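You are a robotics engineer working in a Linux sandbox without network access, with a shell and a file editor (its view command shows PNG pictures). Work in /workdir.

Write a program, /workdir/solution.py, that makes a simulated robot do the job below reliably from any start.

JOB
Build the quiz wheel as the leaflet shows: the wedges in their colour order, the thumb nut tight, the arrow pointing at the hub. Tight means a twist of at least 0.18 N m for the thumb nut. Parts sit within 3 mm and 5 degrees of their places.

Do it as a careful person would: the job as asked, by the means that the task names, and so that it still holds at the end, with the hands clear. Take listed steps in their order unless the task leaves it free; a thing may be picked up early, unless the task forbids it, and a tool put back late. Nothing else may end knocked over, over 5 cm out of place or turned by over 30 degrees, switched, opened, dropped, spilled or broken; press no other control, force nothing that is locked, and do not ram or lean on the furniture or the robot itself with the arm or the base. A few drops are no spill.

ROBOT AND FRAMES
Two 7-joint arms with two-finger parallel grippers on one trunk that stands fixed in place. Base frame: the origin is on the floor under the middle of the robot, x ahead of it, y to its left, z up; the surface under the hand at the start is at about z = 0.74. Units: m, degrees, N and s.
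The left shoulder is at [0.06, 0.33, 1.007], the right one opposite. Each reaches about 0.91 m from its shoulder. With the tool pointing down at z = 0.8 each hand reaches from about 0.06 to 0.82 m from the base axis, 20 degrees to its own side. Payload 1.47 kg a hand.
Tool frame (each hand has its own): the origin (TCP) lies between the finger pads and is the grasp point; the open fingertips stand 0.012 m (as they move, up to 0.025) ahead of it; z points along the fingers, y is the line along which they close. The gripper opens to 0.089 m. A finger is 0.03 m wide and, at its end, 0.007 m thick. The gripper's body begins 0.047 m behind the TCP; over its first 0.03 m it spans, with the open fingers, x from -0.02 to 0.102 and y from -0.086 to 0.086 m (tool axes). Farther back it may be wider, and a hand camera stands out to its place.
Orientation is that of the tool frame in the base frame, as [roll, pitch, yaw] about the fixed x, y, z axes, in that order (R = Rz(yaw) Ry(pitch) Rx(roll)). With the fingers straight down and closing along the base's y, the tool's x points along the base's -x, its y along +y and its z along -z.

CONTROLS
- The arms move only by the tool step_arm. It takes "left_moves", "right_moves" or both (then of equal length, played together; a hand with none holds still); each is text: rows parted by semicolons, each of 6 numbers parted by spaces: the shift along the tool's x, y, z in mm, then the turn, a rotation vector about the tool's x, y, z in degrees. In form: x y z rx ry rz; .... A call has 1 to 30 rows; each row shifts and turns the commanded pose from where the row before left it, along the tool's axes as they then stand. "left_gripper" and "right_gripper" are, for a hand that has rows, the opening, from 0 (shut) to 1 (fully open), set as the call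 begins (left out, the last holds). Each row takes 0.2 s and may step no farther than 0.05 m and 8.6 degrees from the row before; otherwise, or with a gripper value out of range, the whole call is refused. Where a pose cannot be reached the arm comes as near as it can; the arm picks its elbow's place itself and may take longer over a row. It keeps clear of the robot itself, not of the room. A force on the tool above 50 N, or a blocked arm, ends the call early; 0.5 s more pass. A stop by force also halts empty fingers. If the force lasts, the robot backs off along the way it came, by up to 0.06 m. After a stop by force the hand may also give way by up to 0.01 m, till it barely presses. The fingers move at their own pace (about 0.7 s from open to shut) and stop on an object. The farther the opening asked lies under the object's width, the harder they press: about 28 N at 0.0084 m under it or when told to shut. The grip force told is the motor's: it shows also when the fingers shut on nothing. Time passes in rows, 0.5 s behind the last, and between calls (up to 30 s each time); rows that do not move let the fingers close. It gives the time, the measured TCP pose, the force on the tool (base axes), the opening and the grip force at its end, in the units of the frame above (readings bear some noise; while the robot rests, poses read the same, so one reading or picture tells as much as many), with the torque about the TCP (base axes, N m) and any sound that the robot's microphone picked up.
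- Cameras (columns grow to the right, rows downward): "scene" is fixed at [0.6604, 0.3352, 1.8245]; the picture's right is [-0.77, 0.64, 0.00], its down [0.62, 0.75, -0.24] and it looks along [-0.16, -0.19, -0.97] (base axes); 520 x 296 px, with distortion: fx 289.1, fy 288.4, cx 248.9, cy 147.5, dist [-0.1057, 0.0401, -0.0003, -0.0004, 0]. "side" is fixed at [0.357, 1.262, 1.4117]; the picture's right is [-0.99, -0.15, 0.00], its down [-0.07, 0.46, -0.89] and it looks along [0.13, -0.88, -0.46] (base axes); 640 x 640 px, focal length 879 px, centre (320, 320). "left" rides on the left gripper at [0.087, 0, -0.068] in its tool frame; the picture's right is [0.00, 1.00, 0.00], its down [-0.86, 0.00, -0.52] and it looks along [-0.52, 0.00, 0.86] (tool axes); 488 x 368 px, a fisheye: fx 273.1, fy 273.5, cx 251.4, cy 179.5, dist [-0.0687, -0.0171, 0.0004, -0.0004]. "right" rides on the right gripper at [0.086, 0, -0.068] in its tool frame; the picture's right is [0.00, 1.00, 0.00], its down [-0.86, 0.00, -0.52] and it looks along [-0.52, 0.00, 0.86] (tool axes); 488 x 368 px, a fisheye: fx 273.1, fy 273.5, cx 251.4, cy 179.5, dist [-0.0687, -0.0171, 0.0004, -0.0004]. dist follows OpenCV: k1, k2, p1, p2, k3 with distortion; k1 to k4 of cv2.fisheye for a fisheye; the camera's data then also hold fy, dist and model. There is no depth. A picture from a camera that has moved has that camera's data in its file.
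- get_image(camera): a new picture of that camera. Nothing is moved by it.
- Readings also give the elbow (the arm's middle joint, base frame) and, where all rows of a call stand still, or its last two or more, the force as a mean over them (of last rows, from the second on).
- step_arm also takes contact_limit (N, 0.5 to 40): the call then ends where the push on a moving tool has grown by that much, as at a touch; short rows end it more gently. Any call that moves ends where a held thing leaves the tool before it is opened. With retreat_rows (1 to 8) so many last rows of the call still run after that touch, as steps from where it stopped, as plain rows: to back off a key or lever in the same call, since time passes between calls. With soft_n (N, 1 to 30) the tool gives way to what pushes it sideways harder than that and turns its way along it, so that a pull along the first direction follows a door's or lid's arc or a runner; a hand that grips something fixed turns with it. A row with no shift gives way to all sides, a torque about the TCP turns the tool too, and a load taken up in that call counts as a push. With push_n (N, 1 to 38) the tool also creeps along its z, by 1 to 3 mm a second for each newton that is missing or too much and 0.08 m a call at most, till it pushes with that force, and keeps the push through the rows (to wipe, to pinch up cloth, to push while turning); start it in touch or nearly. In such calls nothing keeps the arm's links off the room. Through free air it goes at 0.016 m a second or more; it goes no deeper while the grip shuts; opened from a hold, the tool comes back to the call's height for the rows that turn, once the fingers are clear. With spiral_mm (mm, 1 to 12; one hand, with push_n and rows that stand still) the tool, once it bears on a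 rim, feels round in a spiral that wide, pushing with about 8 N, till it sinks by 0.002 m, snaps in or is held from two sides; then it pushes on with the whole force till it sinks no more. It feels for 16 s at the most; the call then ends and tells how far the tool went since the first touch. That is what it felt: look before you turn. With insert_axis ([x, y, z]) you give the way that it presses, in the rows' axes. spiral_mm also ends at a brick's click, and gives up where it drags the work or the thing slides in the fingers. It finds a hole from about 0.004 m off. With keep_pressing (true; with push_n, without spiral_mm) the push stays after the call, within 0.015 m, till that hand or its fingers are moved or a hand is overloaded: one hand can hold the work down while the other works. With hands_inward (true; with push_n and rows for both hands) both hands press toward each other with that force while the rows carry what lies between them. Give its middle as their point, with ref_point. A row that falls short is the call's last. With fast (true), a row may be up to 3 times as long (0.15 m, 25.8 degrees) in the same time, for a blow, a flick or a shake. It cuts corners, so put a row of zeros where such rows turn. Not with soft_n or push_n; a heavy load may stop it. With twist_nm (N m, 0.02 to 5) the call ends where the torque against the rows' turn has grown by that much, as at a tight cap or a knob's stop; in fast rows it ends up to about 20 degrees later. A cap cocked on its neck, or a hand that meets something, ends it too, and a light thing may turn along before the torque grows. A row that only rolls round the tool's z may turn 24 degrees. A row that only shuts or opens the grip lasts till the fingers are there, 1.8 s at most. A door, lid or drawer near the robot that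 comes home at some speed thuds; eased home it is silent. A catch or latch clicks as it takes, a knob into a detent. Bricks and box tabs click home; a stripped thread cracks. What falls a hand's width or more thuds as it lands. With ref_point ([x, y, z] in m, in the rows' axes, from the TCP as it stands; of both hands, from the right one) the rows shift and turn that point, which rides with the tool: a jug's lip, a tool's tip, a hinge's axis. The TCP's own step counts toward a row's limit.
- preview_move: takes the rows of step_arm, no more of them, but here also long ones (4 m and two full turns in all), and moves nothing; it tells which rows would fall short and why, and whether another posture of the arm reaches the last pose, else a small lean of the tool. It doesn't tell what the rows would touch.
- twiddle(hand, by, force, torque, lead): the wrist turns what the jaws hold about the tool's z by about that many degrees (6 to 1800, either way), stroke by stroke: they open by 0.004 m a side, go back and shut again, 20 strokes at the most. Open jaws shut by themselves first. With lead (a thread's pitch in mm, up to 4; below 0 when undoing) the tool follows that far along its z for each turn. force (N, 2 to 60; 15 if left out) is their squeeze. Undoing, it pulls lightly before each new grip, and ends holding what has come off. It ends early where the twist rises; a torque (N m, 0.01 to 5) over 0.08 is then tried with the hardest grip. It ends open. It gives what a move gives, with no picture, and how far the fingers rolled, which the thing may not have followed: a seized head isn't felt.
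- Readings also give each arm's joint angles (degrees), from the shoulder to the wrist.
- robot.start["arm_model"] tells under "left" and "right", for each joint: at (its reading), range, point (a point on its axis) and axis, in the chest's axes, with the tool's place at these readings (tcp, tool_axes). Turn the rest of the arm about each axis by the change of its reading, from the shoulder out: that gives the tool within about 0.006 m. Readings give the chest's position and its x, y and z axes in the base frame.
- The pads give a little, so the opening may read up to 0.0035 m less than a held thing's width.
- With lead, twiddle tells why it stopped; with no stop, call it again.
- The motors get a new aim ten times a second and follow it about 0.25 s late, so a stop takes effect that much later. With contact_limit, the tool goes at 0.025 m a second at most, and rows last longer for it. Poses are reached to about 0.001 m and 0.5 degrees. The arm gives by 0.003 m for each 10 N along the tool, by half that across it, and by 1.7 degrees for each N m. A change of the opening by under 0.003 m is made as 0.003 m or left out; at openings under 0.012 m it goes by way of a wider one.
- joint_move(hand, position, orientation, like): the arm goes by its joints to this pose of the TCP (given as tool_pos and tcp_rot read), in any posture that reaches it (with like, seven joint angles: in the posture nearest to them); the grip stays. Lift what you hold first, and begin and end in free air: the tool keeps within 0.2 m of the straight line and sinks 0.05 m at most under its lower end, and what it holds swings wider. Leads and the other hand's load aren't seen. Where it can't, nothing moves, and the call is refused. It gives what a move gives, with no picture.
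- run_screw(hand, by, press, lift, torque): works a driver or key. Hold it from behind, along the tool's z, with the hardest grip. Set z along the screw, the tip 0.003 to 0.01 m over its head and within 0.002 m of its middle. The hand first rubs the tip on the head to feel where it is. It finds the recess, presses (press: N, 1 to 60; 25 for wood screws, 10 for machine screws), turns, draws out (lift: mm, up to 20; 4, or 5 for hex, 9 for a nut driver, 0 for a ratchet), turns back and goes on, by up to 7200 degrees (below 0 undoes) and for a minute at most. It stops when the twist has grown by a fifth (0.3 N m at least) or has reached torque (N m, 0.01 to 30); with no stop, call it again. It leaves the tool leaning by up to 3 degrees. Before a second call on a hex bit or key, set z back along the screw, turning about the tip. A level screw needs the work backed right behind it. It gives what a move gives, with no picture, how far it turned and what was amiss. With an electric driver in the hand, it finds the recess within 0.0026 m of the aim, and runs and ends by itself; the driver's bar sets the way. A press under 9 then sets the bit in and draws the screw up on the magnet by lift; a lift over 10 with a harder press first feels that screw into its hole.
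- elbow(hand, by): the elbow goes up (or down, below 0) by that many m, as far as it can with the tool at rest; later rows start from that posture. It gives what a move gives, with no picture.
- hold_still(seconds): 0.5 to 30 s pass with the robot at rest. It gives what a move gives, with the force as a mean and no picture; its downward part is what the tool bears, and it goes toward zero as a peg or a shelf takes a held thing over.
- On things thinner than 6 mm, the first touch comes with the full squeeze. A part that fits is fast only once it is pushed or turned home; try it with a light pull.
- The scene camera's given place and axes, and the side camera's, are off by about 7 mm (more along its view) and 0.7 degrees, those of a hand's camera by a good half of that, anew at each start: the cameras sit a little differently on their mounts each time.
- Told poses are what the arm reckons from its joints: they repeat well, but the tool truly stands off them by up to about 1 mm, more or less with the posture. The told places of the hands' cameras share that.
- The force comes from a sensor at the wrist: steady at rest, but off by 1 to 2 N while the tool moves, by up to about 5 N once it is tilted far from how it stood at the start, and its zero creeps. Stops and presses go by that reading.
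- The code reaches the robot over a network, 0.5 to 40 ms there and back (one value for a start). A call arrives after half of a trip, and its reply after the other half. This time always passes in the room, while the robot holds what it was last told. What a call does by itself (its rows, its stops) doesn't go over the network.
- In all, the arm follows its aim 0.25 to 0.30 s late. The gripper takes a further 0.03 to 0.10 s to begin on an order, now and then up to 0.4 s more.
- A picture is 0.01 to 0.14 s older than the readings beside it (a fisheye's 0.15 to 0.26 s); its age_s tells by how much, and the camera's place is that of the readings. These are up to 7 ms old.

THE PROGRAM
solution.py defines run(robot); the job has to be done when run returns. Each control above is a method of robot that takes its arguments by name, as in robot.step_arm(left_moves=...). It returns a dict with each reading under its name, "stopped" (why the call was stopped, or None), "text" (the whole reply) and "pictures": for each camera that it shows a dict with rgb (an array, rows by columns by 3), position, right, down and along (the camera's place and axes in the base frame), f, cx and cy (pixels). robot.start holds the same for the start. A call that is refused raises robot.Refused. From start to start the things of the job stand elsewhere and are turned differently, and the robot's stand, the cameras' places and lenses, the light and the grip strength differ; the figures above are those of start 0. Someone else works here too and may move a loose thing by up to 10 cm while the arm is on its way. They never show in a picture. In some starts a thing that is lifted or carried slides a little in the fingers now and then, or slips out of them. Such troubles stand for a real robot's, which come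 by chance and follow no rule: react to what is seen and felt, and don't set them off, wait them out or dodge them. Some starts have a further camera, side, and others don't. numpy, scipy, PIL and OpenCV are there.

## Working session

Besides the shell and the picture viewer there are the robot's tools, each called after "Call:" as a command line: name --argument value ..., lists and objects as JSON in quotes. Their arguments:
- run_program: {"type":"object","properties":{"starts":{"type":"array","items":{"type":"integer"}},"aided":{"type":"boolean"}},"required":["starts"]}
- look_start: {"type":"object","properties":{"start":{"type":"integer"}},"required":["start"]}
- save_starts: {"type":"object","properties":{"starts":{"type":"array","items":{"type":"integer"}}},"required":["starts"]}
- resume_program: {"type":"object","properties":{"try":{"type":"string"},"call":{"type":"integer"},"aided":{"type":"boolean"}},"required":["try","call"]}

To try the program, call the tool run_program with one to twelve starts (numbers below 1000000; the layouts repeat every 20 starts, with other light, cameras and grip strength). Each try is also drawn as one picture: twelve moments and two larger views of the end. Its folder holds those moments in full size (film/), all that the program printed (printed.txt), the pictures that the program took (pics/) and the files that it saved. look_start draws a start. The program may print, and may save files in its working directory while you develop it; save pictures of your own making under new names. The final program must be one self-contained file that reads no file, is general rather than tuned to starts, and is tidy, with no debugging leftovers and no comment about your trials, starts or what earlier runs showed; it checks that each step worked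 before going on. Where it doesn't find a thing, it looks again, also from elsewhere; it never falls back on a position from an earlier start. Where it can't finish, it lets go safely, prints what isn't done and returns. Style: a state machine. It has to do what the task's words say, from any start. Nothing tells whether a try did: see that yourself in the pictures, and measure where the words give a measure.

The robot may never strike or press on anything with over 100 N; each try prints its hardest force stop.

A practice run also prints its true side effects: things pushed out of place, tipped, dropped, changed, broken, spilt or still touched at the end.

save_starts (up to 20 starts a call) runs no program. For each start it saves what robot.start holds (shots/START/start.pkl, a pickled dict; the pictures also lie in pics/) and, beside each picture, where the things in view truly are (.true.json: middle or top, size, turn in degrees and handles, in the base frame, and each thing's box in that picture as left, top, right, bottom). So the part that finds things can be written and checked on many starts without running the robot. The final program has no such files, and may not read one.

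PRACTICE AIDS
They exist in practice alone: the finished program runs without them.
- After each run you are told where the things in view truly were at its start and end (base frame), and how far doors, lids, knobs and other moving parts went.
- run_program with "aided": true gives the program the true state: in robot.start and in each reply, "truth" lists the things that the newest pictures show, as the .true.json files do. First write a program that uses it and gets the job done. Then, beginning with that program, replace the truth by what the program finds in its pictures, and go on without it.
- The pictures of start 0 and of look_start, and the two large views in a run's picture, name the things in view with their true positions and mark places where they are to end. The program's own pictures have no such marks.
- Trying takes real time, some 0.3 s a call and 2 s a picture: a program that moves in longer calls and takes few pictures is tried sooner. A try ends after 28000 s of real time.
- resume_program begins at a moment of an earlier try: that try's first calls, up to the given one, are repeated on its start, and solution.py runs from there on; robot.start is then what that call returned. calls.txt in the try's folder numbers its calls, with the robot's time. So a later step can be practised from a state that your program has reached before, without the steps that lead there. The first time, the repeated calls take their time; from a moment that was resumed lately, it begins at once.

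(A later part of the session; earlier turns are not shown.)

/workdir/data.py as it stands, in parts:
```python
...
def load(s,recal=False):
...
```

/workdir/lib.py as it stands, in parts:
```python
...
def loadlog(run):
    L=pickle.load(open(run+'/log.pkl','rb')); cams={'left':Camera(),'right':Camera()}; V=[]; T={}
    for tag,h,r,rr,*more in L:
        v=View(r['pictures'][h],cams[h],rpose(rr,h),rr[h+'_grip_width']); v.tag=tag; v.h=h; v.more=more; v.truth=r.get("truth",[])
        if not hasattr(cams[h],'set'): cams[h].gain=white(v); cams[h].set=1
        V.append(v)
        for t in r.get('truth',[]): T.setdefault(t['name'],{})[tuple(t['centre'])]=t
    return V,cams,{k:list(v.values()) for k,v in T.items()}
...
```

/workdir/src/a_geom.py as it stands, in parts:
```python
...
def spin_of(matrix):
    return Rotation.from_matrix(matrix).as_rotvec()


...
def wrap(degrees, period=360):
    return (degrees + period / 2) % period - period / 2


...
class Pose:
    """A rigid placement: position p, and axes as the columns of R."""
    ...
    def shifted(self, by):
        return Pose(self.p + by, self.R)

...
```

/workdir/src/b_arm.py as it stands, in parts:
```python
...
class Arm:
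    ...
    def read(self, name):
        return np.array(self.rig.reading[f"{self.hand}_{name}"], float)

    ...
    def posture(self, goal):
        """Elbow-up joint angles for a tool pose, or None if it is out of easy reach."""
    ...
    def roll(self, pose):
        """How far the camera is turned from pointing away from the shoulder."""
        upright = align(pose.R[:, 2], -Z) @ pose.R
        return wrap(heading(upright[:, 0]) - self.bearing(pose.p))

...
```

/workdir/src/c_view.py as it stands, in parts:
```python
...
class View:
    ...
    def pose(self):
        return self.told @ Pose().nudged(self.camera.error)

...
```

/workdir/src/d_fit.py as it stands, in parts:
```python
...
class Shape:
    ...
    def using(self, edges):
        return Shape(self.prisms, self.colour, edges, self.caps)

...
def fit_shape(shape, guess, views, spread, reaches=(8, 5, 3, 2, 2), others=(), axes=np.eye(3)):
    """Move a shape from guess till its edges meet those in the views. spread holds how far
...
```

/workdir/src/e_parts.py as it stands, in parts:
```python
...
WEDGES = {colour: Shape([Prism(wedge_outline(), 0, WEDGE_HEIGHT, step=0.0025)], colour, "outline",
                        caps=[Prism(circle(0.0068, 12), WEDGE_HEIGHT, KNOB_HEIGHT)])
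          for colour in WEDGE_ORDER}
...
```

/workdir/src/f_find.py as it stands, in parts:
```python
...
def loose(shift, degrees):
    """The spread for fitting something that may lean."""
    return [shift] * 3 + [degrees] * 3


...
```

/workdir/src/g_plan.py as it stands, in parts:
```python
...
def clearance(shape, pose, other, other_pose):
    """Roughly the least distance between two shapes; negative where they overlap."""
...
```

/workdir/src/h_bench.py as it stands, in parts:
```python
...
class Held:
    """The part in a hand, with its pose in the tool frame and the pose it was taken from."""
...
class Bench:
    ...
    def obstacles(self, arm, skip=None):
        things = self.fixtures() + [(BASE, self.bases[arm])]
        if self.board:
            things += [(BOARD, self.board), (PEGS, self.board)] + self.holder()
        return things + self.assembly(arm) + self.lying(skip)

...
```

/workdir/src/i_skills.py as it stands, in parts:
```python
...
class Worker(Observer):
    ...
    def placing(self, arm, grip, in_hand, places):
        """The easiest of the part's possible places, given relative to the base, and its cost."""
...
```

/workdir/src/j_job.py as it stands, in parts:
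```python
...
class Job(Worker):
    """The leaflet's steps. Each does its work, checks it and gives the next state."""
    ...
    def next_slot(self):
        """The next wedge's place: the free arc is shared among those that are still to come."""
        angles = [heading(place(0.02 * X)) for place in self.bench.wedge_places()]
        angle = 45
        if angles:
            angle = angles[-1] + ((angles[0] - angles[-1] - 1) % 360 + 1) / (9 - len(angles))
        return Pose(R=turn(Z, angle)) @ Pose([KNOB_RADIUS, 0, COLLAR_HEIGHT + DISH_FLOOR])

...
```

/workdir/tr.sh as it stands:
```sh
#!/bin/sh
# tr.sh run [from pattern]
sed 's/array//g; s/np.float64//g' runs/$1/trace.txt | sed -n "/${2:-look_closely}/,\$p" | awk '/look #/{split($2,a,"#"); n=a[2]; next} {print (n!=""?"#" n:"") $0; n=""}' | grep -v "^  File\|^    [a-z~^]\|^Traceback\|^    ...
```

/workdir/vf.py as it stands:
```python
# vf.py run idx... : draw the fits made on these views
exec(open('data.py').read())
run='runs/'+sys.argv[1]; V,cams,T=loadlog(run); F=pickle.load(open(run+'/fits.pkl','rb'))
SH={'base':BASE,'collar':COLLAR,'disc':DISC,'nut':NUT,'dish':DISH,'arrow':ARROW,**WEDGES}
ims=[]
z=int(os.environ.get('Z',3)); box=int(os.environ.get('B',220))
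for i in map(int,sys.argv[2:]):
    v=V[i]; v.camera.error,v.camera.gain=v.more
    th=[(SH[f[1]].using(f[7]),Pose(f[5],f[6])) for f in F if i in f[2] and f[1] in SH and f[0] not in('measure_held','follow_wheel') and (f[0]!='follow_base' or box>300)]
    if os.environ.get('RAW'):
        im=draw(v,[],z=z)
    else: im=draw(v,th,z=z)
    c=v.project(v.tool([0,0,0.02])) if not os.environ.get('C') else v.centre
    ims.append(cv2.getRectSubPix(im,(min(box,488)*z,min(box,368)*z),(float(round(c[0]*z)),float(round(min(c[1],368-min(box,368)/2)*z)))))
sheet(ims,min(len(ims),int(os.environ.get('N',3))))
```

Call:
run_program --starts '[0,12]' --aided true

```text
start 0: the program ran to its end; ended at 535 s after 345 calls; force stops 0; side effects: none; picture: runs/013_start0/film.png
truly, at the start (base frame, m): quiz wheel base middle [0.564, 0.043, 0.782], turned -88.0 degrees; bearing collar middle [0.557, -0.099, 0.758], turned -115.0 degrees; wheel dish middle [0.62, -0.241, 0.767], turned 89.0 degrees; blue wedge middle [0.657, 0.338, 0.761], turned -92.0 degrees; yellow wedge middle [0.685, 0.195, 0.761], turned 22.0 degrees; red wedge middle [0.461, 0.238, 0.761], turned -98.0 degrees; green wedge middle [0.461, 0.338, 0.761], turned -84.0 degrees; blue wedge middle [0.559, 0.338, 0.761], turned -99.0 degrees; yellow wedge middle [0.559, 0.238, 0.761], turned -93.0 degrees; red wedge middle [0.606, 0.499, 0.76], turned -64.0 degrees; green wedge middle [0.453, 0.481, 0.761], turned 46.0 degrees; hub disc middle [0.621, -0.087, 0.756], turned -79.0 degrees; arrow pointer middle [0.431, -0.375, 0.755], turned -56.0 degrees; thumb nut middle [0.483, -0.321, 0.76], turned -40.0 degrees; wheel parts board middle [0.58, -0.24, 0.758], turned -91.0 degrees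; wedge board middle [0.56, 0.338, 0.744], turned -90.0 degrees
truly, at the end (base frame, m): quiz wheel base middle [0.564, 0.043, 0.782], turned -88.0 degrees; bearing collar middle [0.549, 0.042, 0.768], turned -70.0 degrees; wheel dish middle [0.549, 0.042, 0.789], turned 111.0 degrees; blue wedge middle [0.493, 0.036, 0.792], turned 95.0 degrees; yellow wedge middle [0.685, 0.195, 0.761], turned 22.0 degrees; red wedge middle [0.461, 0.238, 0.761], turned -98.0 degrees; green wedge middle [0.59, 0.084, 0.792], turned -44.0 degrees; blue wedge middle [0.559, 0.338, 0.761], turned -99.0 degrees; yellow wedge middle [0.508, 0.081, 0.792], turned 48.0 degrees; red wedge middle [0.548, 0.098, 0.792], turned 3.0 degrees; green wedge middle [0.512, -0.003, 0.792], turned 140.0 degrees; hub disc middle [0.621, -0.087, 0.756], turned -79.0 degrees; arrow pointer middle [0.431, -0.375, 0.755], turned -56.0 degrees; thumb nut middle [0.483, -0.321, 0.76], turned -40.0 degrees; wedge board middle [0.56, 0.338, 0.744], turned -90.0 degrees; quiz wheel leaflet middle [0.89, 0.175, 0.873], turned -95.0 degrees
Setback while trying to lay the wedges in their colour order: there is no way to grip the red wedge as it lies.
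Setback while trying to lay the wedges in their colour order: there is no way to grip the red wedge as it lies.
Setback while trying to lay the wedges in their colour order: there is no way to grip the red wedge as it lies.
Setback while trying to lay the wedges in their colour order: there is no way to grip the red wedge as it lies.
Setback while trying to lay the wedges in their colour order: there is no way to grip the red wedge as it lies.
Setback while trying to lay the wedges in their colour order: there is no way to grip the red wedge as it lies.

start 12: the program ran to its end; ended at 351 s after 219 calls; force stops 0; side effects: none; picture: runs/013_start12/film.png
truly, at the start (base frame, m): quiz wheel base middle [0.376, -0.06, 0.782], turned -85.0 degrees; bearing collar middle [0.271, -0.217, 0.758], turned -139.0 degrees; wheel dish middle [0.453, -0.345, 0.767], turned 87.0 degrees; blue wedge middle [0.507, 0.238, 0.761], turned -92.0 degrees; yellow wedge middle [0.511, 0.12, 0.761], turned -23.0 degrees; red wedge middle [0.31, 0.118, 0.761], turned -9.0 degrees; green wedge middle [0.311, 0.238, 0.761], turned -84.0 degrees; blue wedge middle [0.409, 0.238, 0.761], turned -99.0 degrees; yellow wedge middle [0.409, 0.138, 0.761], turned -93.0 degrees; red wedge middle [0.434, 0.439, 0.753], turned 177.0 degrees; green wedge middle [0.287, 0.366, 0.761], turned -109.0 degrees; hub disc middle [0.298, -0.297, 0.756], turned 87.0 degrees; arrow pointer middle [0.253, -0.458, 0.753], turned -88.0 degrees; thumb nut middle [0.316, -0.396, 0.76], turned 167.0 degrees; wedge board middle [0.41, 0.238, 0.744], turned -90.0 degrees; wheel parts board middle [0.413, -0.343, 0.758], turned -93.0 degrees
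truly, at the end (base frame, m): quiz wheel base middle [0.464, -0.04, 0.782], turned -86.0 degrees; bearing collar middle [0.45, -0.041, 0.768], turned -54.0 degrees; wheel dish middle [0.449, -0.041, 0.789], turned 131.0 degrees; blue wedge middle [0.507, 0.238, 0.761], turned -92.0 degrees; yellow wedge middle [0.511, 0.12, 0.761], turned -23.0 degrees; red wedge middle [0.31, 0.118, 0.761], turned -9.0 degrees; green wedge middle [0.311, 0.238, 0.761], turned -84.0 degrees; blue wedge middle [0.409, 0.238, 0.761], turned -99.0 degrees; yellow wedge middle [0.409, 0.138, 0.761], turned -93.0 degrees; red wedge middle [0.434, 0.439, 0.753], turned 177.0 degrees; green wedge middle [0.287, 0.366, 0.761], turned -109.0 degrees; hub disc middle [0.298, -0.297, 0.756], turned 87.0 degrees; arrow pointer middle [0.253, -0.458, 0.753], turned -88.0 degrees; thumb nut middle [0.316, -0.396, 0.76], turned 167.0 degrees; wedge board middle [0.41, 0.238, 0.744], turned -90.0 degrees; wheel parts board middle [0.413, -0.343, 0.758], turned -93.0 degrees
Setback while trying to find the base and the parts: the views of the base do not agree.
Setback while trying to lay the wedges in their colour order: there is no way to grip the green wedge as it lies.
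Setback while trying to lay the wedges in their colour order: there is no way to grip the green wedge as it lies.
Setback while trying to lay the wedges in their colour order: there is no way to grip the green wedge as it lies.
Setback while trying to lay the wedges in their colour order: there is no way to grip the green wedge as it lies.
Setback while trying to lay the wedges in their colour order: there is no way to grip the green wedge as it lies.
Setback while trying to lay the wedges in their colour order: there is no way to grip the green wedge as it lies.
```

```bash
cd /workdir; ./tr.sh 013_start0 "STATE WEDGES" 200 | head -120; echo ======; ./tr.sh 013_start12 "STATE COLLAR" 200 | head -60
```

```text
STATE WEDGES call 107 t 186.7
#27  look_closely call 125 cpu 3.4 ('green wedge', '[454.  338.1 747. ] yaw 5.0 tilt 1.8')
  plan_grip call 125 cpu 0.3 ('round', 'cost 0.0 lean 2 roll -16 open 27')
#28   fit take green sup 0.74 n105 moved [-0.8  0.4 -0.4] [ 0.2 -1.4  0.5]
   call 130 step_arm left {'contact_limit': 4} -> row 14 (left): touch [453.6 339.7 783.9] F [0.2, 0.4, 0.1] T [-0.07, 0.03, 0.01] w 0.0268 t 222.3
  take call 131 cpu 0.1 ('green wedge', 0.0128, ([-0.6,  0. ,  0. ]))
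#29   fit measure_held green sup 0.74 n106 moved [ 0.7  0.9 -0.4] [-1.5  0.  -0.7]
  measure_held call 135 cpu 0.7 (([ 0.5, -0.5,  0.4]), ([-1.3, -0.7,  0.7]), 0.0128)
   fit follow_base group3 sup 0.83 n175 moved [-0.7  0.4  0.1] [-0. -0.  0.]
   call 139 step_arm left {'contact_limit': 4} -> row 21 (left): touch [584.   77.7 815.5] F [0.0, 0.3, 0.2] T [-0.08, -0.01, 0.01] w 0.0128 t 237.6
  let_go green wedge [35.3 34.9 18.6] yaw 44.8 tilt 0.2 F [0.  0.7 0. ] call 140
#31   fit follow_base group3 sup 0.95 n261 moved [ 0.7 -0.7  0. ] [-0.   0.  -0.1]
   fit wedges green sup 0.95 n150 moved [-0.   0.1 -0.7] [-0.4  0.2 -0.3]
STATE WEDGES call 148 t 247.0
#33  look_closely call 155 cpu 2.3 ('red wedge', '[600.  494.3 747.3] yaw 25.2 tilt 12.5')
  plan_grip call 155 cpu 0.3 ('round', 'cost 0.1 lean 13 roll -32 open 27')
#34   fit take red sup 0.95 n96 moved [-0.3  0.1  0. ] [ 0.7 -0.1  0.2]
   call 160 step_arm left {'contact_limit': 4} -> row 15 (left): touch [598.1 502.  783.9] F [-0.1, -0.1, 1.4] T [0.06, 0.07, 0.02] w 0.0268 t 266.1
  take call 161 cpu 0.1 ('red wedge', 0.0131, ([-0.1,  0. ,  0. ]))
#35   fit measure_held red sup 0.88 n84 moved [ 0.4  0.8 -0.2] [-1.4 -0.4  0.7]
  measure_held call 165 cpu 0.1 (([ 0.8, -0.2,  0.2]), ([-1.2, -0.8, -0.7]), 0.0128)
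   fit follow_base group4 sup 0.80 n310 moved [-0.8 -0.3  0.1] [ 0.  -0.  -0.1]
   call 168 step_arm left {'contact_limit': 4} -> row 21 (left): touch [548.4  90.  815.8] F [-0.1, 1.2, 0.5] T [-0.1, -0.03, 0.0] w 0.0128 t 280.2
  let_go red wedge [-0.6 48.9 19.2] yaw 89.6 tilt 0.3 F [0.4 0.7 0.1] call 169
#37   fit follow_wheel group1 sup 0.96 n61 moved [ 0.8 -0.3  0. ] [-0.  -0.  -1.1]
   fit follow_base group4 sup 0.94 n323 moved [ 0.8 -0.   0. ] [-0.   0.   0.1]
   fit wedges red sup 0.86 n105 moved [0.7 0.3 0.5] [ 1.3 -2.3 -0.5]
STATE WEDGES call 177 t 290.3
#39  look_closely call 184 cpu 2.2 ('yellow wedge', '[552.4 239.7 748.8] yaw -3.3 tilt 3.8')
  plan_grip call 184 cpu 0.7 ('round', 'cost 0.2 lean 4 roll -43 open 27')
#40   fit take yellow sup 0.64 n92 moved [-0.1  1.  -0.4] [-0.3 -0.5  0.3]
   call 189 step_arm left {'contact_limit': 4} -> row 15 (left): touch [551.1 238.1 785. ] F [-0.2, 0.7, 0.5] T [-0.09, 0.01, 0.0] w 0.0272 t 308.4
  take call 190 cpu 0.1 ('yellow wedge', 0.0128, ([-0.1,  0. ,  0. ]))
#41   fit measure_held yellow sup 0.94 n98 moved [ 0.5  0.5 -0.3] [ 0.6 -1.8  0.6]
  measure_held call 194 cpu 0.0 (([0.5, 0.4, 0.3]), ([-1.7,  0.7, -0.6]), 0.0128)
   fit follow_wheel group2 sup 0.88 n158 moved [ 0.4 -1.5  0. ] [ 0.  -0.   1.4]
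   fit follow_base group5 sup 0.79 n411 moved [-0.2 -0.5  0.2] [ 0.  -0.  -0.3]
   call 198 step_arm left {'contact_limit': 4} -> row 21 (left): touch [515.2  76.3 816.3] F [-0.1, 0.8, 0.9] T [-0.11, -0.02, 0.01] w 0.0128 t 326.5
  let_go yellow wedge [-35.4  35.3  19.1] yaw 135.9 tilt 0.3 F [0.  0.5 0.1] call 199
#43   fit follow_base group5 sup 0.78 n383 moved [0.4 0.8 0. ] [-0.   0.   0.2]
   fit wedges yellow sup 0.93 n99 moved [ 0.6 -0.9 -1.8] [-2.2 -0.8  0. ]
STATE WEDGES call 207 t 337.4
#45  look_closely call 214 cpu 2.0 ('blue wedge', '[650.5 339.7 748.4] yaw -1.9 tilt 0.7')
  plan_grip call 214 cpu 0.4 ('round', 'cost 0.2 lean 1 roll 47 open 27')
#46   fit take blue sup 0.98 n87 moved [-1.1 -0.3 -0.3] [ 0.5 -0.6  0.2]
   call 219 step_arm left {'contact_limit': 4} -> row 15 (left): touch [649.1 340.3 784.5] F [0.2, 0.9, 0.4] T [-0.12, 0.02, 0.01] w 0.0272 t 355.4
  take call 220 cpu 0.1 ('blue wedge', 0.0128, ([-1.4,  0. ,  0. ]))
#47   fit measure_held blue sup 0.54 n98 moved [-0.2 -1.2  0. ] [0.4 1.2 0. ]
  measure_held call 224 cpu 0.7 (([-3.1, -1.4,  2. ]), ([-0.8, -0.3,  0.2]), 0.0128)
   fit follow_base group6 sup 0.70 n172 moved [-0.  -0.6  0. ] [-0.   0.   0.1]
   call 226 step_arm left {'contact_limit': 4} ->  [499.5  38.  814.5] F [-0.2, 0.5, 3.0] T [-0.05, -0.03, 0.03] w 0.0128 t 372.2
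  let_go blue wedge [-49.1  -0.7  14.8] yaw -179.6 tilt 0.3 F [0.3 0.4 1.1] call 227
#49   fit follow_base group6 sup 0.88 n444 moved [0.6 0.4 0. ] [-0.   0.   0.1]
   fit wedges blue sup 1.00 n97 moved [ 0.3 -2.3  0.7] [-1.3  0.1  2.1]
STATE WEDGES call 235 t 382.5
#51  overlook call 241 cpu 2.9 (([564., 324., 740.]), '[ 579.5 -239.7  752. ] yaw -1.0 tilt 0.0', {'green wedge': []})
#53  overlook call 247 cpu 3.1 (([444., 164., 740.]), '[ 579.5 -239.7  752. ] yaw -1.0 tilt 0.0', {'green wedge': [([463., 476., 747.])]})
#55  look_closely call 254 cpu 2.1 ('green wedge', '[460.7 476.8 749.2] yaw 136.1 tilt 1.9')
  plan_grip call 254 cpu 0.3 ('round', 'cost 0.0 lean 2 roll 106 open 27')
#56   fit take green sup 0.98 n105 moved [-0.4 -2.2 -1.5] [ 1.4  0.8 -0.4]
   call 259 step_arm left {'contact_limit': 4} -> row 15 (left): touch [460.9 474.5 784. ] F [0.5, 0.0, 0.8] T [-0.06, 0.04, 0.01] w 0.0272 t 421.0
  take call 260 cpu 0.1 ('green wedge', 0.0128, ([0.5, 0. , 0. ]))
#57   fit measure_held green sup 0.74 n108 moved [ 1.  -0.8 -0.4] [1.2 0.1 0.1]
  measure_held call 265 cpu 0.7 (([ 0.3, -1.3,  0.4]), ([-0.9, -0.7, -0.1]), 0.0128)
   fit follow_base group7 sup 0.73 n284 moved [-0.4 -0.6 -0. ] [-0.   0.  -0.2]
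   call 269 step_arm left {'contact_limit': 4} -> row 23 (left): touch [519.    5.6 815.2] F [0.0, 0.6, 1.3] T [-0.05, -0.04, 0.01] w 0.0128 t 442.6
  let_go green wedge [-33.1 -37.2  17.5] yaw -131.6 tilt 0.2 F [0.  0.3 0. ] call 270
#59   fit follow_base group7 sup 0.85 n505 moved [-0.1  0.5 -0. ] [-0.   0.   0.2]
   fit wedges green sup 1.00 n132 moved [ 0.   0.5 -1. ] [-0.1 -0.6 -0.6]
STATE WEDGES call 278 t 453.3
#61  look_closely call 285 cpu 2.4 ('red wedge', '[454.8 240.9 748. ] yaw -8.4 tilt 2.6')
  plan_grip SETBACK there is no way to grip the red wedge as it lies
SETBACK WEDGES there is no way to grip the red wedge as it lies
#62   fit follow_base group8 sup 0.89 n565 moved [ 0.3 -0.1 -0. ] [-0.  0.  0.]
STATE WEDGES call 290 t 468.4
#64  look_closely call 297 cpu 1.8 ('red wedge', '[454.6 241.1 748.2] yaw -8.3 tilt 2.5')
  plan_grip SETBACK there is no way to grip the red wedge as it lies
SETBACK WEDGES there is no way to grip the red wedge as it lies
#65   fit follow_base group8 sup 0.89 n566 moved [-0.1  0.1 -0. ] [-0.  0.  0.]
STATE WEDGES call 302 t 482.7
#67  look_closely call 309 cpu 2.0 ('red wedge', '[454.9 241.2 748.2] yaw -8.3 tilt 2.1')
  plan_grip SETBACK there is no way to grip the red wedge as it lies
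SETBACK WEDGES there is no way to grip the red wedge as it lies
#68   fit follow_base group8 sup 0.90 n565 moved [-0.1  0.3 -0. ] [-0.  0.  0.]
STATE WEDGES call 314 t 497.4
#70  look_closely call 321 cpu 2.1 ('red wedge', '[454.6 241.4 747.8] yaw -8.3 tilt 2.0')
  plan_grip SETBACK there is no way to grip the red wedge as it lies
SETBACK WEDGES there is no way to grip the red wedge as it lies
#71   fit follow_base group8 sup 0.88 n565 moved [-0.3 -0.2 -0.1] [-0.  0. -0.]
STATE WEDGES call 326 t 512.3
#73  look_closely call 333 cpu 2.7 ('red wedge', '[454.6 241.1 747.7] yaw -8.3 tilt 2.7')
  plan_grip SETBACK there is no way to grip the red wedge as it lies
SETBACK WEDGES there is no way to grip the red wedge as it lies
#74   fit follow_base group8 sup 0.89 n565 moved [ 0.3 -0.  -0. ] [-0.  0.  0.]
STATE WEDGES call 338 t 528.0
#76  look_closely call 345 cpu 2.2 ('red wedge', '[454.2 241.3 747.7] yaw -8.3 tilt 2.9')
  plan_grip SETBACK there is no way to grip the red wedge as it lies
SETBACK WEDGES there is no way to grip the red wedge as it lies
======
STATE COLLAR call 86 t 150.8
#27  look_closely call 94 cpu 0.9 ('collar', '[ 270.9 -218.8  751.1] yaw 0.0 tilt 1.8')
  plan_grip call 94 cpu 0.8 ('round', 'cost 0.0 lean 2 roll -73 open 44')
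#28   fit take collar sup 0.79 n56 moved [-0.2  0.1  0.1] [ 0.2  0.5 -0. ]
   call 99 step_arm right {'contact_limit': 4} ->  [ 269.9 -218.1  777.5] F [-0.3, 0.1, 0.1] T [-0.02, -0.04, 0.01] w 0.044 t 182.1
  take call 100 cpu 0.1 ('collar', 0.0301, ([ 0.4,  0. , -0.4]))
#29   fit measure_held collar sup 0.70 n75 moved [-1.  -2.3 -0.2] [ 0.3  0.3 -0. ]
  measure_held call 104 cpu 0.5 (([-1.8,  1.2, -0.1]), ([ 0.4, -0. ,  0. ]), 0.0301)
   fit follow_base group1 sup 1.00 n162 moved [ 0.2 -0.2  0.1] [-0.  0. -0.]
   call 108 step_arm right {'contact_limit': 5} -> row 14 (right): touch [450.2 -40.8 829.5] F [-0.7, -0.2, 0.0] T [0.01, -0.05, 0.0] w 0.0301 t 196.1
   call 109 step_arm right {'push_n': 10, 'spiral_mm': 5} -> row 2 (right): it sank and bears again, or is held from two sides [449.6 -41.5 786.9] F [-0.5, -0.1, 0.2] T [0.01, -0.05, 0.01] w 0.0301 t 
      text: the right tool went since the first touch: [-0.0007, -0.0009, -0.0423]
   call 110 step_arm right {'contact_limit': 5} -> row 3 (right): touch [449.7 -41.4 786.9] F [-0.3, 0.1, -0.1] T [0.0, -0.03, 0.01] w 0.0301 t 202.1
  let_go collar [ 0.1 -0.3 -0.6] yaw 79.8 tilt 0.7 F [-0.3  0.1 -0.1] call 110
#30   fit follow_base group2 sup 0.97 n270 moved [-0.2  0.2 -0. ] [-0.  0.  0.]
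   call 118 step_arm right {'contact_limit': 4} -> row 14 (right): touch [449.2 -42.5 798.7] F [-0.8, 0.1, 1.0] T [-0.03, -0.07, 0.01] w 0.0183 t 213.2
   call 119 step_arm right {'push_n': 8} ->  [449.3 -42.5 798.6] F [-4.0, -1.9, 9.5] T [-0.15, -0.01, 0.0] w 0.0189 t 214.2
  feel_top call 119 cpu 0.0 0.7
STATE DISH call 119 t 214.2
#32  look_closely call 127 cpu 0.2 ('dish', '[ 453.  -345.8  751.2] yaw 0.0 tilt 1.1')
  plan_grip call 127 cpu 0.1 ('round', 'cost 0.0 lean 1 roll 2 open 54')
#33   fit take dish sup 1.00 n97 moved [ 0.6 -0.3  1.5] [ 0.9  0.5 -0. ]
   call 131 step_arm right {'contact_limit': 4} ->  [ 453.3 -346.1  788.8] F [-0.2, 0.2, -0.1] T [-0.02, -0.02, 0.02] w 0.0536 t 229.7
  take call 132 cpu 0.1 ('dish', 0.04, ([0.2, 0. , 0.2]))
#34   fit measure_held dish sup 0.98 n84 moved [-0.2 -0.9  0.4] [-0.5 -0.5 -0. ]
  measure_held call 136 cpu 0.0 (([-0.6,  0.5, -0.3]), ([-0.7,  0. ,  0. ]), 0.04)
   fit follow_base group2 sup 1.00 n45 moved [0.7 0.1 0. ] [-0.  -0.  -0.1]
   call 140 step_arm right {'contact_limit': 5} -> row 29 (right): touch [449.6 -41.6 811.3] F [-0.6, -0.1, -1.9] T [0.02, -0.07, 0.02] w 0.04 t 246.0
  let_go dish [-0.3  0.5 14.7] yaw 39.7 tilt 0.2 F [-0.6 -0.1 -1.9] call 140
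#35   fit follow_base group3 sup 0.95 n270 moved [-0.7 -0.3  0.1] [-0.  0.  0.]
   call 148 step_arm right {'contact_limit': 4} -> row 14 (right): touch [449.7 -43.  829.3] F [-0.7, 0.0, 0.5] T [-0.02, -0.07, 0.01] w 0.0192 t 257.1
   call 149 step_arm right {'push_n': 8} ->  [449.7 -42.7 829.2] F [-3.7, -3.0, 9.7] T [-0.11, 0.04, 0.02] w 0.0192 t 258.0
  feel_top call 149 cpu 0.0 1.2
STATE WEDGES call 149 t 258.0
#37  look_closely call 159 cpu 2.3 ('green wedge', '[302.2 236.9 747.4] yaw 5.4 tilt 3.1')
  plan_grip SETBACK there is no way to grip the green wedge as it lies
SETBACK WEDGES there is no way to grip the green wedge as it lies
#38   fit follow_base group3 sup 0.92 n275 moved [-0.6 -0.2 -0.1] [-0.  0.  0.]
STATE WEDGES call 164 t 280.4
#40  look_closely call 171 cpu 1.9 ('green wedge', '[302.5 236.7 747.7] yaw 5.5 tilt 2.6')
  plan_grip SETBACK there is no way to grip the green wedge as it lies
SETBACK WEDGES there is no way to grip the green wedge as it lies
#41   fit follow_base group3 sup 0.92 n273 moved [ 0.1 -0.2 -0.1] [-0.  0. -0.]
STATE WEDGES call 176 t 296.1
#43  look_closely call 183 cpu 2.1 ('green wedge', '[302.4 236.9 747.8] yaw 5.3 tilt 2.3')
  plan_grip SETBACK there is no way to grip the green wedge as it lies
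SETBACK WEDGES there is no way to grip the green wedge as it lies
#44   fit follow_base group3 sup 0.94 n275 moved [-0.1 -0.2 -0. ] [-0.  0.  0.]
STATE WEDGES call 188 t 312.0
#46  look_closely call 195 cpu 2.1 ('green wedge', '[302.4 236.7 747.3] yaw 5.5 tilt 2.8')
  plan_grip SETBACK there is no way to grip the green wedge as it lies
SETBACK WEDGES there is no way to grip the green wedge as it lies
#47   fit follow_base group3 sup 0.93 n273 moved [-0.   0.2 -0. ] [-0.  0. -0.]
STATE WEDGES call 200 t 327.9
#49  look_closely call 207 cpu 1.9 ('green wedge', '[302.5 236.8 747.8] yaw 5.4 tilt 1.8')
  plan_grip SETBACK there is no way to grip the green wedge as it lies
SETBACK WEDGES there is no way to grip the green wedge as it lies
#50   fit follow_base group3 sup 0.93 n275 moved [-0.1 -0.  -0. ] [-0.  0. -0.]
STATE WEDGES call 212 t 343.5
#52  look_closely call 219 cpu 1.9 ('green wedge', '[302.2 236.7 747.6] yaw 5.3 tilt 2.8')
```

```bash
cd /workdir && cat off.py; cat lib.py; cat data.py
```

```text
exec(open('/workdir/data.py').read())
for f in sorted(glob.glob('/workdir/src/[h-z]_*.py')): exec(compile(open(f).read(),f,'exec'))
W={s:{k:Pose(*v) if isinstance(v,tuple) else v for k,v in w.items()} for s,w in pickle.load(open('/workdir/world.pkl','rb')).items()}
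NM={'bearing collar':'collar','hub disc':'disc','thumb nut':'nut','wheel dish':'dish','arrow pointer':'arrow'}
def job(s):
    class R: start=pickle.load(open(f'/workdir/shots/{s}/start.pkl','rb'))
    j=Job(R); w=W[s]; b=j.bench
    b.table=w['table']; b.middle=w['base']([.015,0,-.022]); b.board=w['board']; b.bases={j.left:w['base'],j.right:w['base']}
    b.loose={j.parts[n]:[w[k]] for k,n in NM.items()}
    return j
import pickle, json, glob, os
for f in sorted(glob.glob('/workdir/src/[a-g]_*.py')): exec(compile(open(f).read(),f,'exec'))
np.set_printoptions(precision=2,suppress=True,linewidth=170)
def rpose(r,h): return Pose(r[h+'_tool_pos'],Rotation.from_euler('xyz',r[h+'_tcp_rot'],degrees=True).as_matrix())
def white(v):
    im=v.raw; mx=im.max(2); mn=im.min(2); m=(mx>90)&(mx<250)&(mn>0.75*mx)
    return 1/np.median(im[m]/im[m].mean(1,keepdims=True),0)
def loadlog(run):
    L=pickle.load(open(run+'/log.pkl','rb')); cams={'left':Camera(),'right':Camera()}; V=[]; T={}
    for tag,h,r,rr,*more in L:
        v=View(r['pictures'][h],cams[h],rpose(rr,h),rr[h+'_grip_width']); v.tag=tag; v.h=h; v.more=more; v.truth=r.get("truth",[])
        if not hasattr(cams[h],'set'): cams[h].gain=white(v); cams[h].set=1
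        V.append(v)
        for t in r.get('truth',[]): T.setdefault(t['name'],{})[tuple(t['centre'])]=t
    return V,cams,{k:list(v.values()) for k,v in T.items()}
def draw(v,things,z=2,box=None,reach=3,others=()):
    im=cv2.resize(v.raw[:,:,::-1].astype(np.uint8),None,fx=z,fy=z,interpolation=cv2.INTER_CUBIC); P=[]
    for shape,pose in things:
        pts,px,n=shape.contour(pose,v,list(others)+[t for t in things if t[1] is not pose and t[0].prisms is not shape.prisms])
        if not len(pts): continue
        o,w=find_edges(v,shape,px,n,reach); P.append(px)
        for a,b,c in zip(px,px+o[:,None]*n,w):
            f=lambda q:tuple(int(round(x)) for x in ((q+0.5)*z-0.5)*8)
            cv2.circle(im,f(a),6,(0,255,0) if c>0.5 else (0,0,255),-1,cv2.LINE_AA,3)
            if c>0.5: cv2.line(im,f(a),f(b),(255,0,255),1,cv2.LINE_AA,3)
    if box:
        c=(np.vstack(P).min(0)+np.vstack(P).max(0))/2 if P else v.centre
        im=cv2.getRectSubPix(im,(box*z,box*z),tuple(float(round(x)) for x in c*z))
    return im
def sheet(ims,n,name='v/a.png'):
    ims=list(ims)
    while len(ims)%n: ims.append(ims[0]*0)
    cv2.imwrite(name,np.vstack([np.hstack(ims[i:i+n]) for i in range(0,len(ims),n)]))
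def fitdims(make,d0,poses,views,spread,dsp,reaches=(8,5,3,3,2,2,2),bias=0.05):
    "joint fit of dims (mm) and poses; make(d,i)"
    from scipy.spatial import cKDTree
    nd=len(d0); n=len(poses); x=np.r_[np.zeros(6*n),np.array(d0)/1000,0]; prior=x.copy()
    sp=np.r_[list(np.r_[spread[:3],np.radians(spread[3:])])*n,np.ones(nd)*dsp/1000,bias]
    for reach in reaches:
        M=[];D=[]
        for i,g in enumerate(poses):
            sh=make(x[6*n:-1],i); ms=match_edges(sh,g.nudged(x[6*i:6*i+6]),views,reach,())
            allp=lambda s:np.vstack([np.c_[p.points,p.faces+100*k] for k,p in enumerate(s.prisms)])
            A=allp(sh); tg=np.vstack([p.tangents for p in sh.prisms]); J=[]
            for e in np.eye(nd):
                B=allp(make(x[6*n:-1]+e*1e-5,i)); dd=B[cKDTree(B).query(A)[1],:3]-A[:,:3]; J.append((dd-tg*(dd*tg).sum(1)[:,None])/1e-5)
            J=np.stack(J,2); tr=cKDTree(A[:,:3])
            M+=[(i,m,J[tr.query(m[1])[1]]) for m in ms]
        dc=x[6*n:-1].copy()
        res=lambda v:np.concatenate([((m[0].project(poses[i].nudged(v[6*i:6*i+6])(m[1]+J@(v[6*n:-1]-dc)))-m[2])*m[3]).sum(1)+v[-1] for i,m,J in M])
        w=np.concatenate([m[4] for i,m,J in M]); x=solve(res,w,x,prior,sp,reach/2)
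    r=res(x); print('dims',x[6*n:-1]*1000,'bias',round(x[-1],2),'sup',(w*(abs(r)<1)).mean().round(2),'mad',np.median(abs(r)).round(2))
    return x[6*n:-1],[g.nudged(x[6*i:6*i+6]) for i,g in enumerate(poses)]
import os
os.environ['OPENBLAS_NUM_THREADS']='1'
exec(open('/workdir/lib.py').read())
import time,sys
RUNS={int(r.split('start')[1]):r for r in sorted(glob.glob('/workdir/runs/00[78]_start*'))}
def load(s,recal=False):
    run=RUNS[s]; V,cams,T=loadlog(run); f=run+'/cal.pkl'
    if recal or not os.path.exists(f):
        out={}
        for h in ('right','left'):
            vs=[v for v in V if v.h==h]; balance_colours(vs[0])
            t=time.time(); b=find_base(vs[0],0.74); t1=time.time()-t
            if b is None: print(s,h,'no base in mid'); b=find_base(vs[1],0.74)
            b,sup=calibrate(cams[h],vs[:5],BASE,b)
            tr=T['quiz wheel base'][0]
            print(s,h,'sup %.2f'%sup,(b([.015,0,0])-[*tr['centre'][:2],0.762])*1000,'yaw %.2f'%wrap(b.yaw-tr['yaw']-90),cams[h].error*1000,cams[h].gain,'%.1f %.1f'%(t1,time.time()-t))
            out[h]=(cams[h].error,cams[h].gain,b.p,b.R)
        pickle.dump(out,open(f,'wb'))
    out=pickle.load(open(f,'rb'))
    for h in out: cams[h].error,cams[h].gain=out[h][:2]
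    return V,T,Pose(*out['right'][2:])
def tagged(V,tag,h=None): return [v for v in V if v.tag==tag and h in (None,v.h)]
```

```bash
cd /workdir && cat > snap.py <<'EOF'
exec(open('/workdir/off.py').read())
def snapjob(run,call=None,state=None):
    S=pickle.load(open(f'/workdir/runs/{run}/snap.pkl','rb'))
    if call is None: call=max(k for k in S if state in (None,S[k]['state']))
    s=S[call]; n=int(run.split('start')[1].split('_')[0])
    class R: start=pickle.load(open(f'/workdir/shots/{n%20}/start.pkl','rb'))
    for k,v in s['start'].items(): R.start[k]=v
    j=Job(R); b=j.bench; P=lambda q:q and Pose(*q)
    b.table=s['table']; b.middle=np.array(s['middle']); b.board=P(s['board']); b.bases={getattr(j,h):P(p) for h,p in s['bases'].items()}
    b.loose={j.parts[k]:[P(p) for p in v] for k,v in s['loose'].items()}; b.built=[(j.parts[k],P(p)) for k,p in s['built']]
    for h,(e,g,aim,held) in s['arms'].items():
        a=getattr(j,h); a.camera.error=np.array(e); a.camera.gain=np.array(g); a.aim=P(aim)
        if held:
            p=j.parts[held[0]]; j.held[a]=Held(p,p.grips[held[1]],P(held[3])); j.held[a].pose=P(held[2])
    return j
EOF
cat > t17.py <<'EOF'
exec(open('snap.py').read())
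for run,name in (('013_start0','red wedge'),('013_start12','green wedge')):
    j=snapjob(run); part=j.parts[name]; pose=j.bench.loose[part][0]; arm=j.left
    print({p.name:[(x.p*1000).round() for x in v] for p,v in j.bench.loose.items()})
    obs=j.bench.obstacles(arm,skip=pose)
    for g in part.grips[::8]:
        tool=pose@g.tool
        print(round(g.tool.yaw),round(arm.roll(tool)),[i for i,o in enumerate(obs) if clearance(g.hand,tool,*o)<0.0004],[arm.posture(tool.shifted(r*Z)) is not None for r in (0,.08)],j.placing(arm,g,g.in_hand,[j.next_slot()])[1])
EOF
python3 t17.py
```

```text
{'collar': [array([425., 176., 732.])], 'dish': [], 'disc': [], 'nut': [array([ 484., -321.,  753.])], 'arrow': [], 'green wedge': [], 'red wedge': [array([455., 241., 748.]), array([487., 256., 769.])], 'yellow wedge': [array([690., 185., 745.])], 'blue wedge': [array([553., 341., 748.])]}
-120 -116 [15] [True, True] inf
-80 -76 [15] [True, True] 1.067567563196259
-40 -36 [15] [True, True] 0.25238572723937014
0 4 [15] [True, True] 0.025881694001625162
40 44 [15] [True, True] 7.623359282817915e-05
80 84 [15] [True, True] 0.002108757764947767
120 124 [15] [True, True] 0.0742371697504301
{'collar': [array([ 625., -167.,  752.])], 'dish': [], 'disc': [array([ 296., -299.,  751.]), array([  80., -372.,  749.]), array([ 118., -331.,  742.])], 'nut': [array([ 318., -398.,  753.])], 'arrow': [array([ 239., -498.,  705.])], 'green wedge': [array([302., 237., 748.]), array([279., 370., 747.]), array([334., 256., 770.])], 'red wedge': [array([435., 448., 738.]), array([306., 109., 745.]), array([333., 137., 776.])], 'yellow wedge': [array([506., 112., 749.]), array([400., 139., 750.])], 'blue wedge': [array([498., 238., 747.]), array([400., 240., 747.])]}
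-120 -94 [15] [True, True] 0.004182816313192895
-80 -54 [15] [True, True] 8.222164262306614e-06
-40 -14 [15] [True, True] 0.016997587845674605
0 26 [15] [True, True] 0.20003116580256686
40 66 [15] [True, True] 0.9091077267382754
80 106 [15] [True, True] inf
120 146 [15] [True, True] 1.9216656071794973
```

```bash
cd /workdir && B=488 Z=2 N=2 C=1 python3 vf.py 013_start0 47 49 57 59
```

```text
(no output)
```

View /workdir/v/a.png

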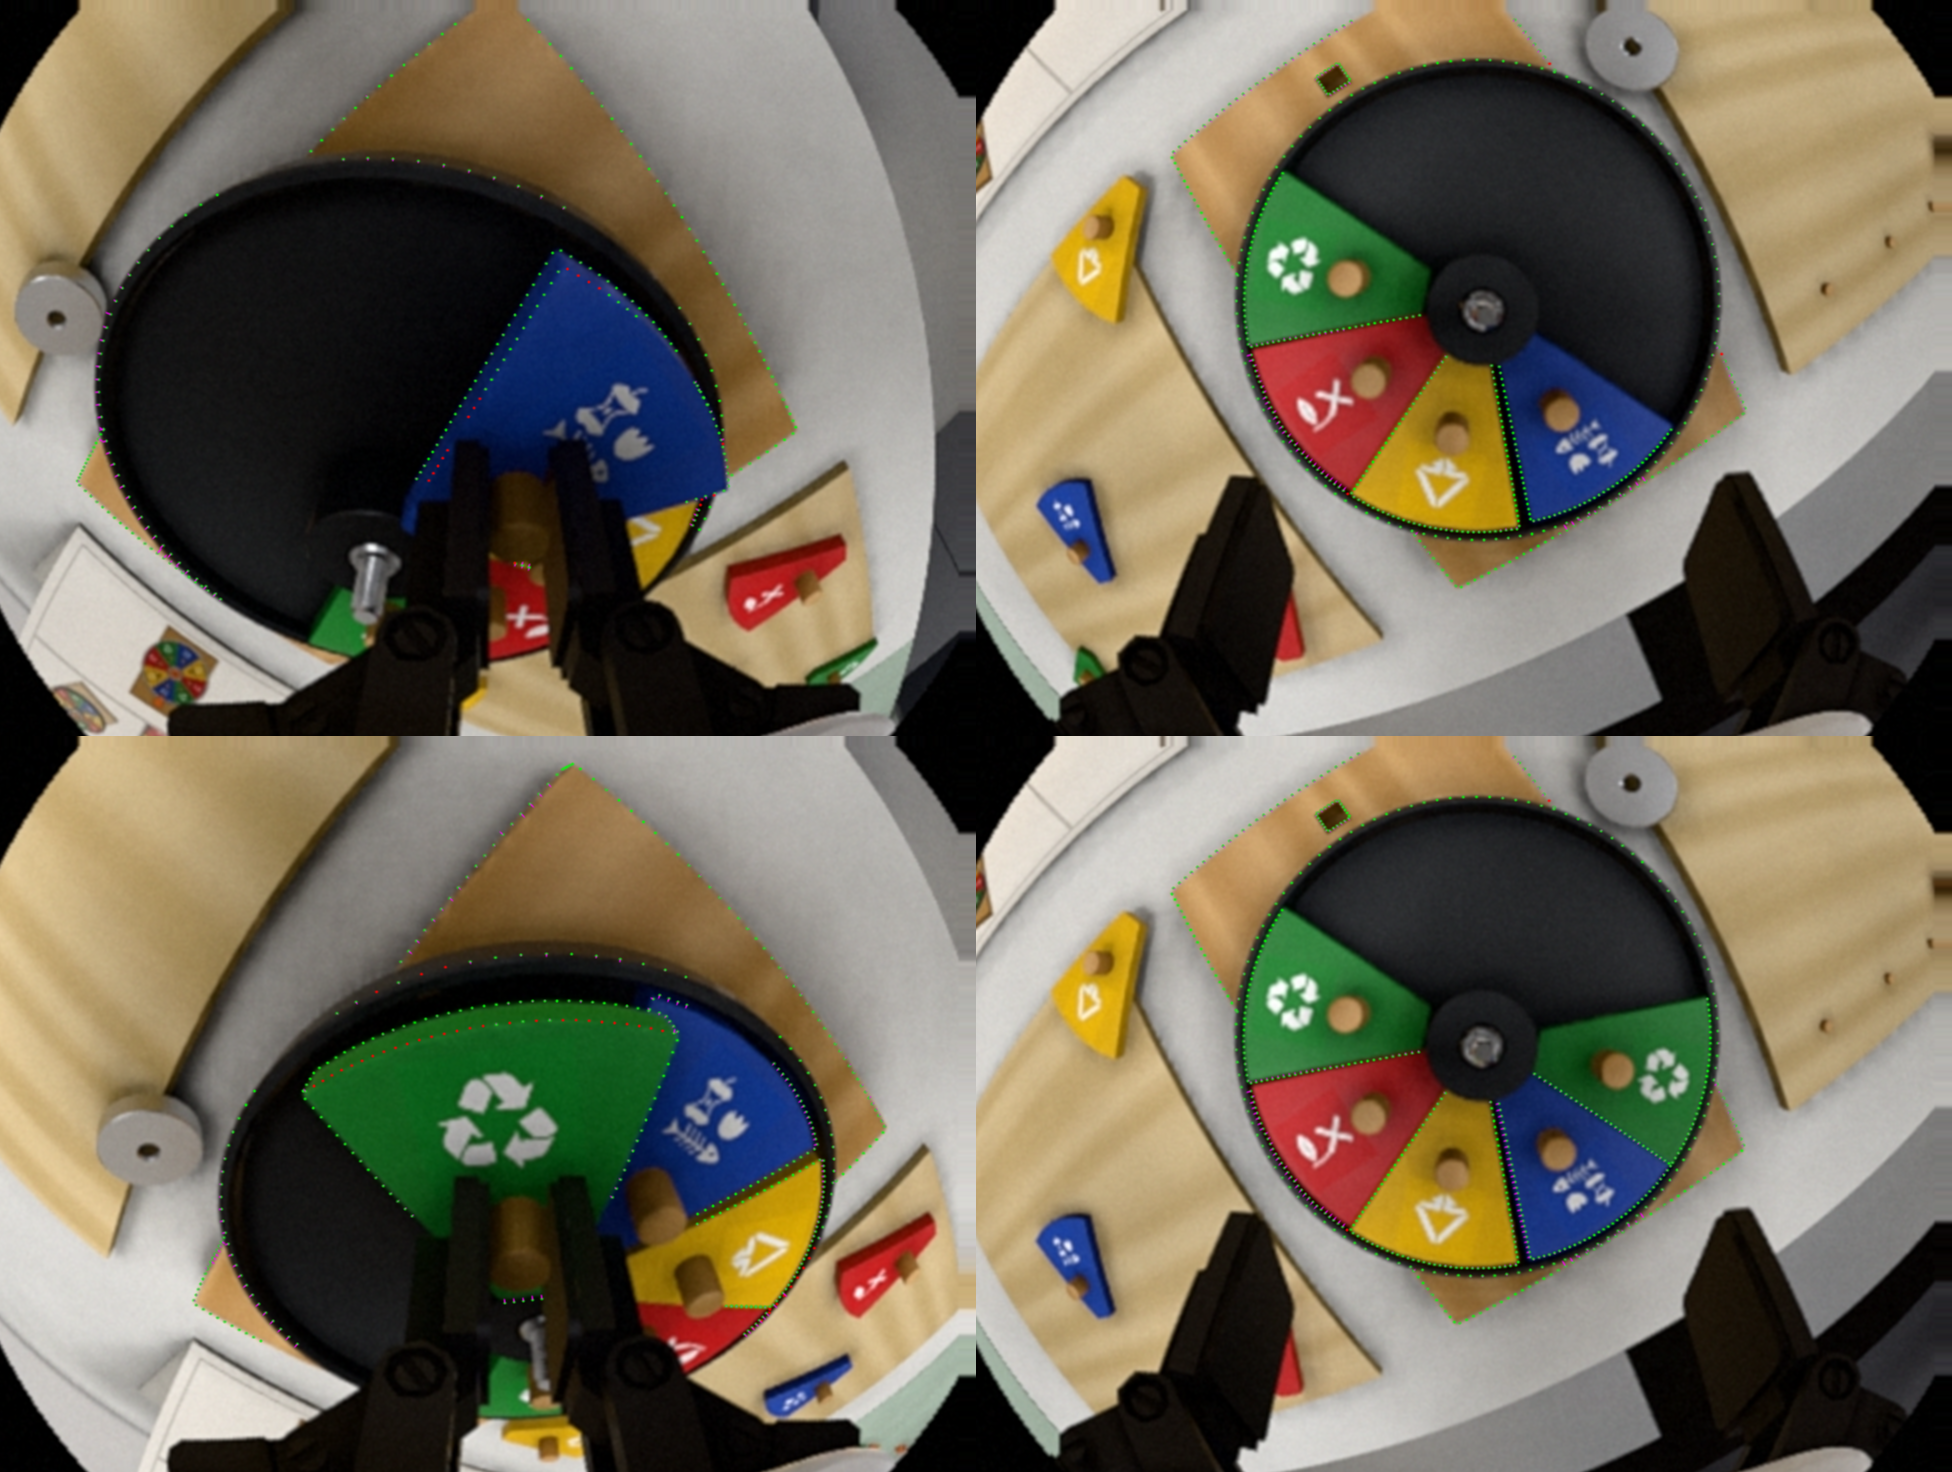

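```bash
cd /workdir && cat > t18.py <<'EOF'
exec(open('data.py').read())
run='runs/013_start0'; V,cams,T=loadlog(run); F=pickle.load(open(run+'/fits.pkl','rb'))
print([t for t in V[47].truth if 'blue' in t['name']])
for f in F:
    if f[0]=='held' and f[1] in WEDGES:
        v=V[f[2][0]]; v.camera.error,v.camera.gain=v.more
        nom=Pose(f[3],f[4]); tool=v.tool
        t=min((t for t in v.truth if t['name']==f[1]+' wedge'),key=lambda t:np.linalg.norm(np.array(t['centre'])-nom.p))
        print(f[1],'truth-nom in tool',tool.R.T@(np.array(t['centre'])-nom([0.0083,0,0.013]))*1000,wrap(t['yaw']+90-nom.yaw))
        for e in ('all','outline','top'):
          for sp in ([0.001,0.0005,0.0003,1,2,3],[0.001,0.0002,0.00001,0.05,0.05,3]):
            fit=fit_shape(WEDGES[f[1]].using(e),nom,[v],sp,(5,4,3,2,2),axes=tool.R)
            print('   ',e,'%.2f'%fit.support,fit.count,tool.R.T@(fit.pose.p-nom.p)*1000,np.degrees(tool.R.T@spin_of(fit.pose.R@nom.R.T)))
EOF
python3 t18.py
```

```text
[{'name': 'blue wedge', 'centre': [0.492, 0.04, 0.812], 'size': [0.072, 0.074, 0.026], 'yaw': 92.0, 'tilt': 1, 'foot_top_z': [0.798, 0.825]}, {'name': 'blue wedge', 'centre': [0.559, 0.338, 0.761], 'size': [0.072, 0.074, 0.026], 'yaw': -99.0, 'tilt': 0, 'foot_top_z': [0.748, 0.774]}]
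green truth-nom in tool [-0.73  0.36  1.18] -0.4001121880914411
    all 0.74 106 [ 0.59 -0.49  0.38] [-1.59 -0.28  0.59]
    all 0.61 105 [ 0.96 -0.05 -0.  ] [0.   0.   1.69]
    outline 0.92 74 [ 0.4  -0.56  0.33] [-1.15 -1.1   0.82]
    outline 0.66 73 [ 0.83 -0.45  0.  ] [-0.01 -0.    0.17]
    top 0.57 65 [ 0.52 -0.57  0.34] [-1.56 -0.55  0.72]
    top 0.37 63 [ 0.65 -0.09  0.  ] [-0.   -0.   -0.48]
red truth-nom in tool [-0.07  0.08  3.16] 0.8000721127288557
    all 0.88 84 [ 0.78 -0.17  0.23] [-1.22 -0.79 -0.73]
    all 0.72 76 [ 1.19 -0.05  0.  ] [-0.   -0.   -1.05]
    outline 0.99 64 [ 0.73 -0.14  0.26] [-1.12 -1.13 -0.74]
    outline 0.85 65 [ 1.14 -0.1   0.  ] [-0.   -0.   -0.99]
    top 0.81 50 [ 0.77 -0.03  0.15] [-1.15 -0.96 -0.55]
    top 0.59 48 [ 1.28 -0.08  0.  ] [-0.01 -0.   -0.92]
yellow truth-nom in tool [-0.54 -0.4   2.07] 0.9999570296393756
    all 0.94 98 [0.49 0.42 0.32] [-1.72  0.73 -0.56]
    all 0.84 91 [0.39 0.26 0.  ] [-0.    0.   -0.63]
    outline 0.81 69 [0.41 0.3  0.07] [ 0.11 -0.03 -0.57]
    outline 0.81 69 [0.41 0.26 0.  ] [ 0.   -0.   -0.49]
    top 0.63 37 [0.14 0.39 0.04] [ 0.05 -0.56 -0.97]
    top 0.61 38 [0.28 0.2  0.  ] [ 0.   -0.   -0.69]
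blue truth-nom in tool [-0.87  0.25  0.77] 0.10017188163601531
    all 0.60 96 [ 0.56 -0.18 -0.11] [-1.05 -1.71  0.86]
    all 0.53 99 [ 0.95 -0.11  0.  ] [-0.   -0.    0.26]
    outline 0.47 70 [-0.48 -0.74 -0.02] [-0.92 -0.42  0.25]
    outline 0.38 70 [ 0.95 -0.07  0.  ] [-0.   -0.    0.23]
    top 0.41 50 [-0.69 -0.44 -0.03] [-0.98 -0.34 -0.16]
    top 0.25 50 [-0.55 -0.1  -0.  ] [-0.    0.   -1.04]
green truth-nom in tool [ 1.76 -0.08  0.96] 0.10005969372639356
    all 0.74 108 [ 0.23 -1.26  0.38] [-0.9  -0.8  -0.06]
    all 0.48 107 [ 0.69 -0.42 -0.  ] [-0.    0.   -0.05]
    outline 0.94 75 [ 0.29 -1.24  0.45] [-1.07 -0.46 -0.14]
    outline 0.54 75 [ 0.65 -0.36 -0.  ] [-0.    0.   -0.14]
    top 0.63 68 [ 0.87 -0.95  0.39] [-0.5  -0.08 -0.58]
    top 0.43 69 [ 1.34 -0.19  0.  ] [-0.   -0.   -1.65]
```

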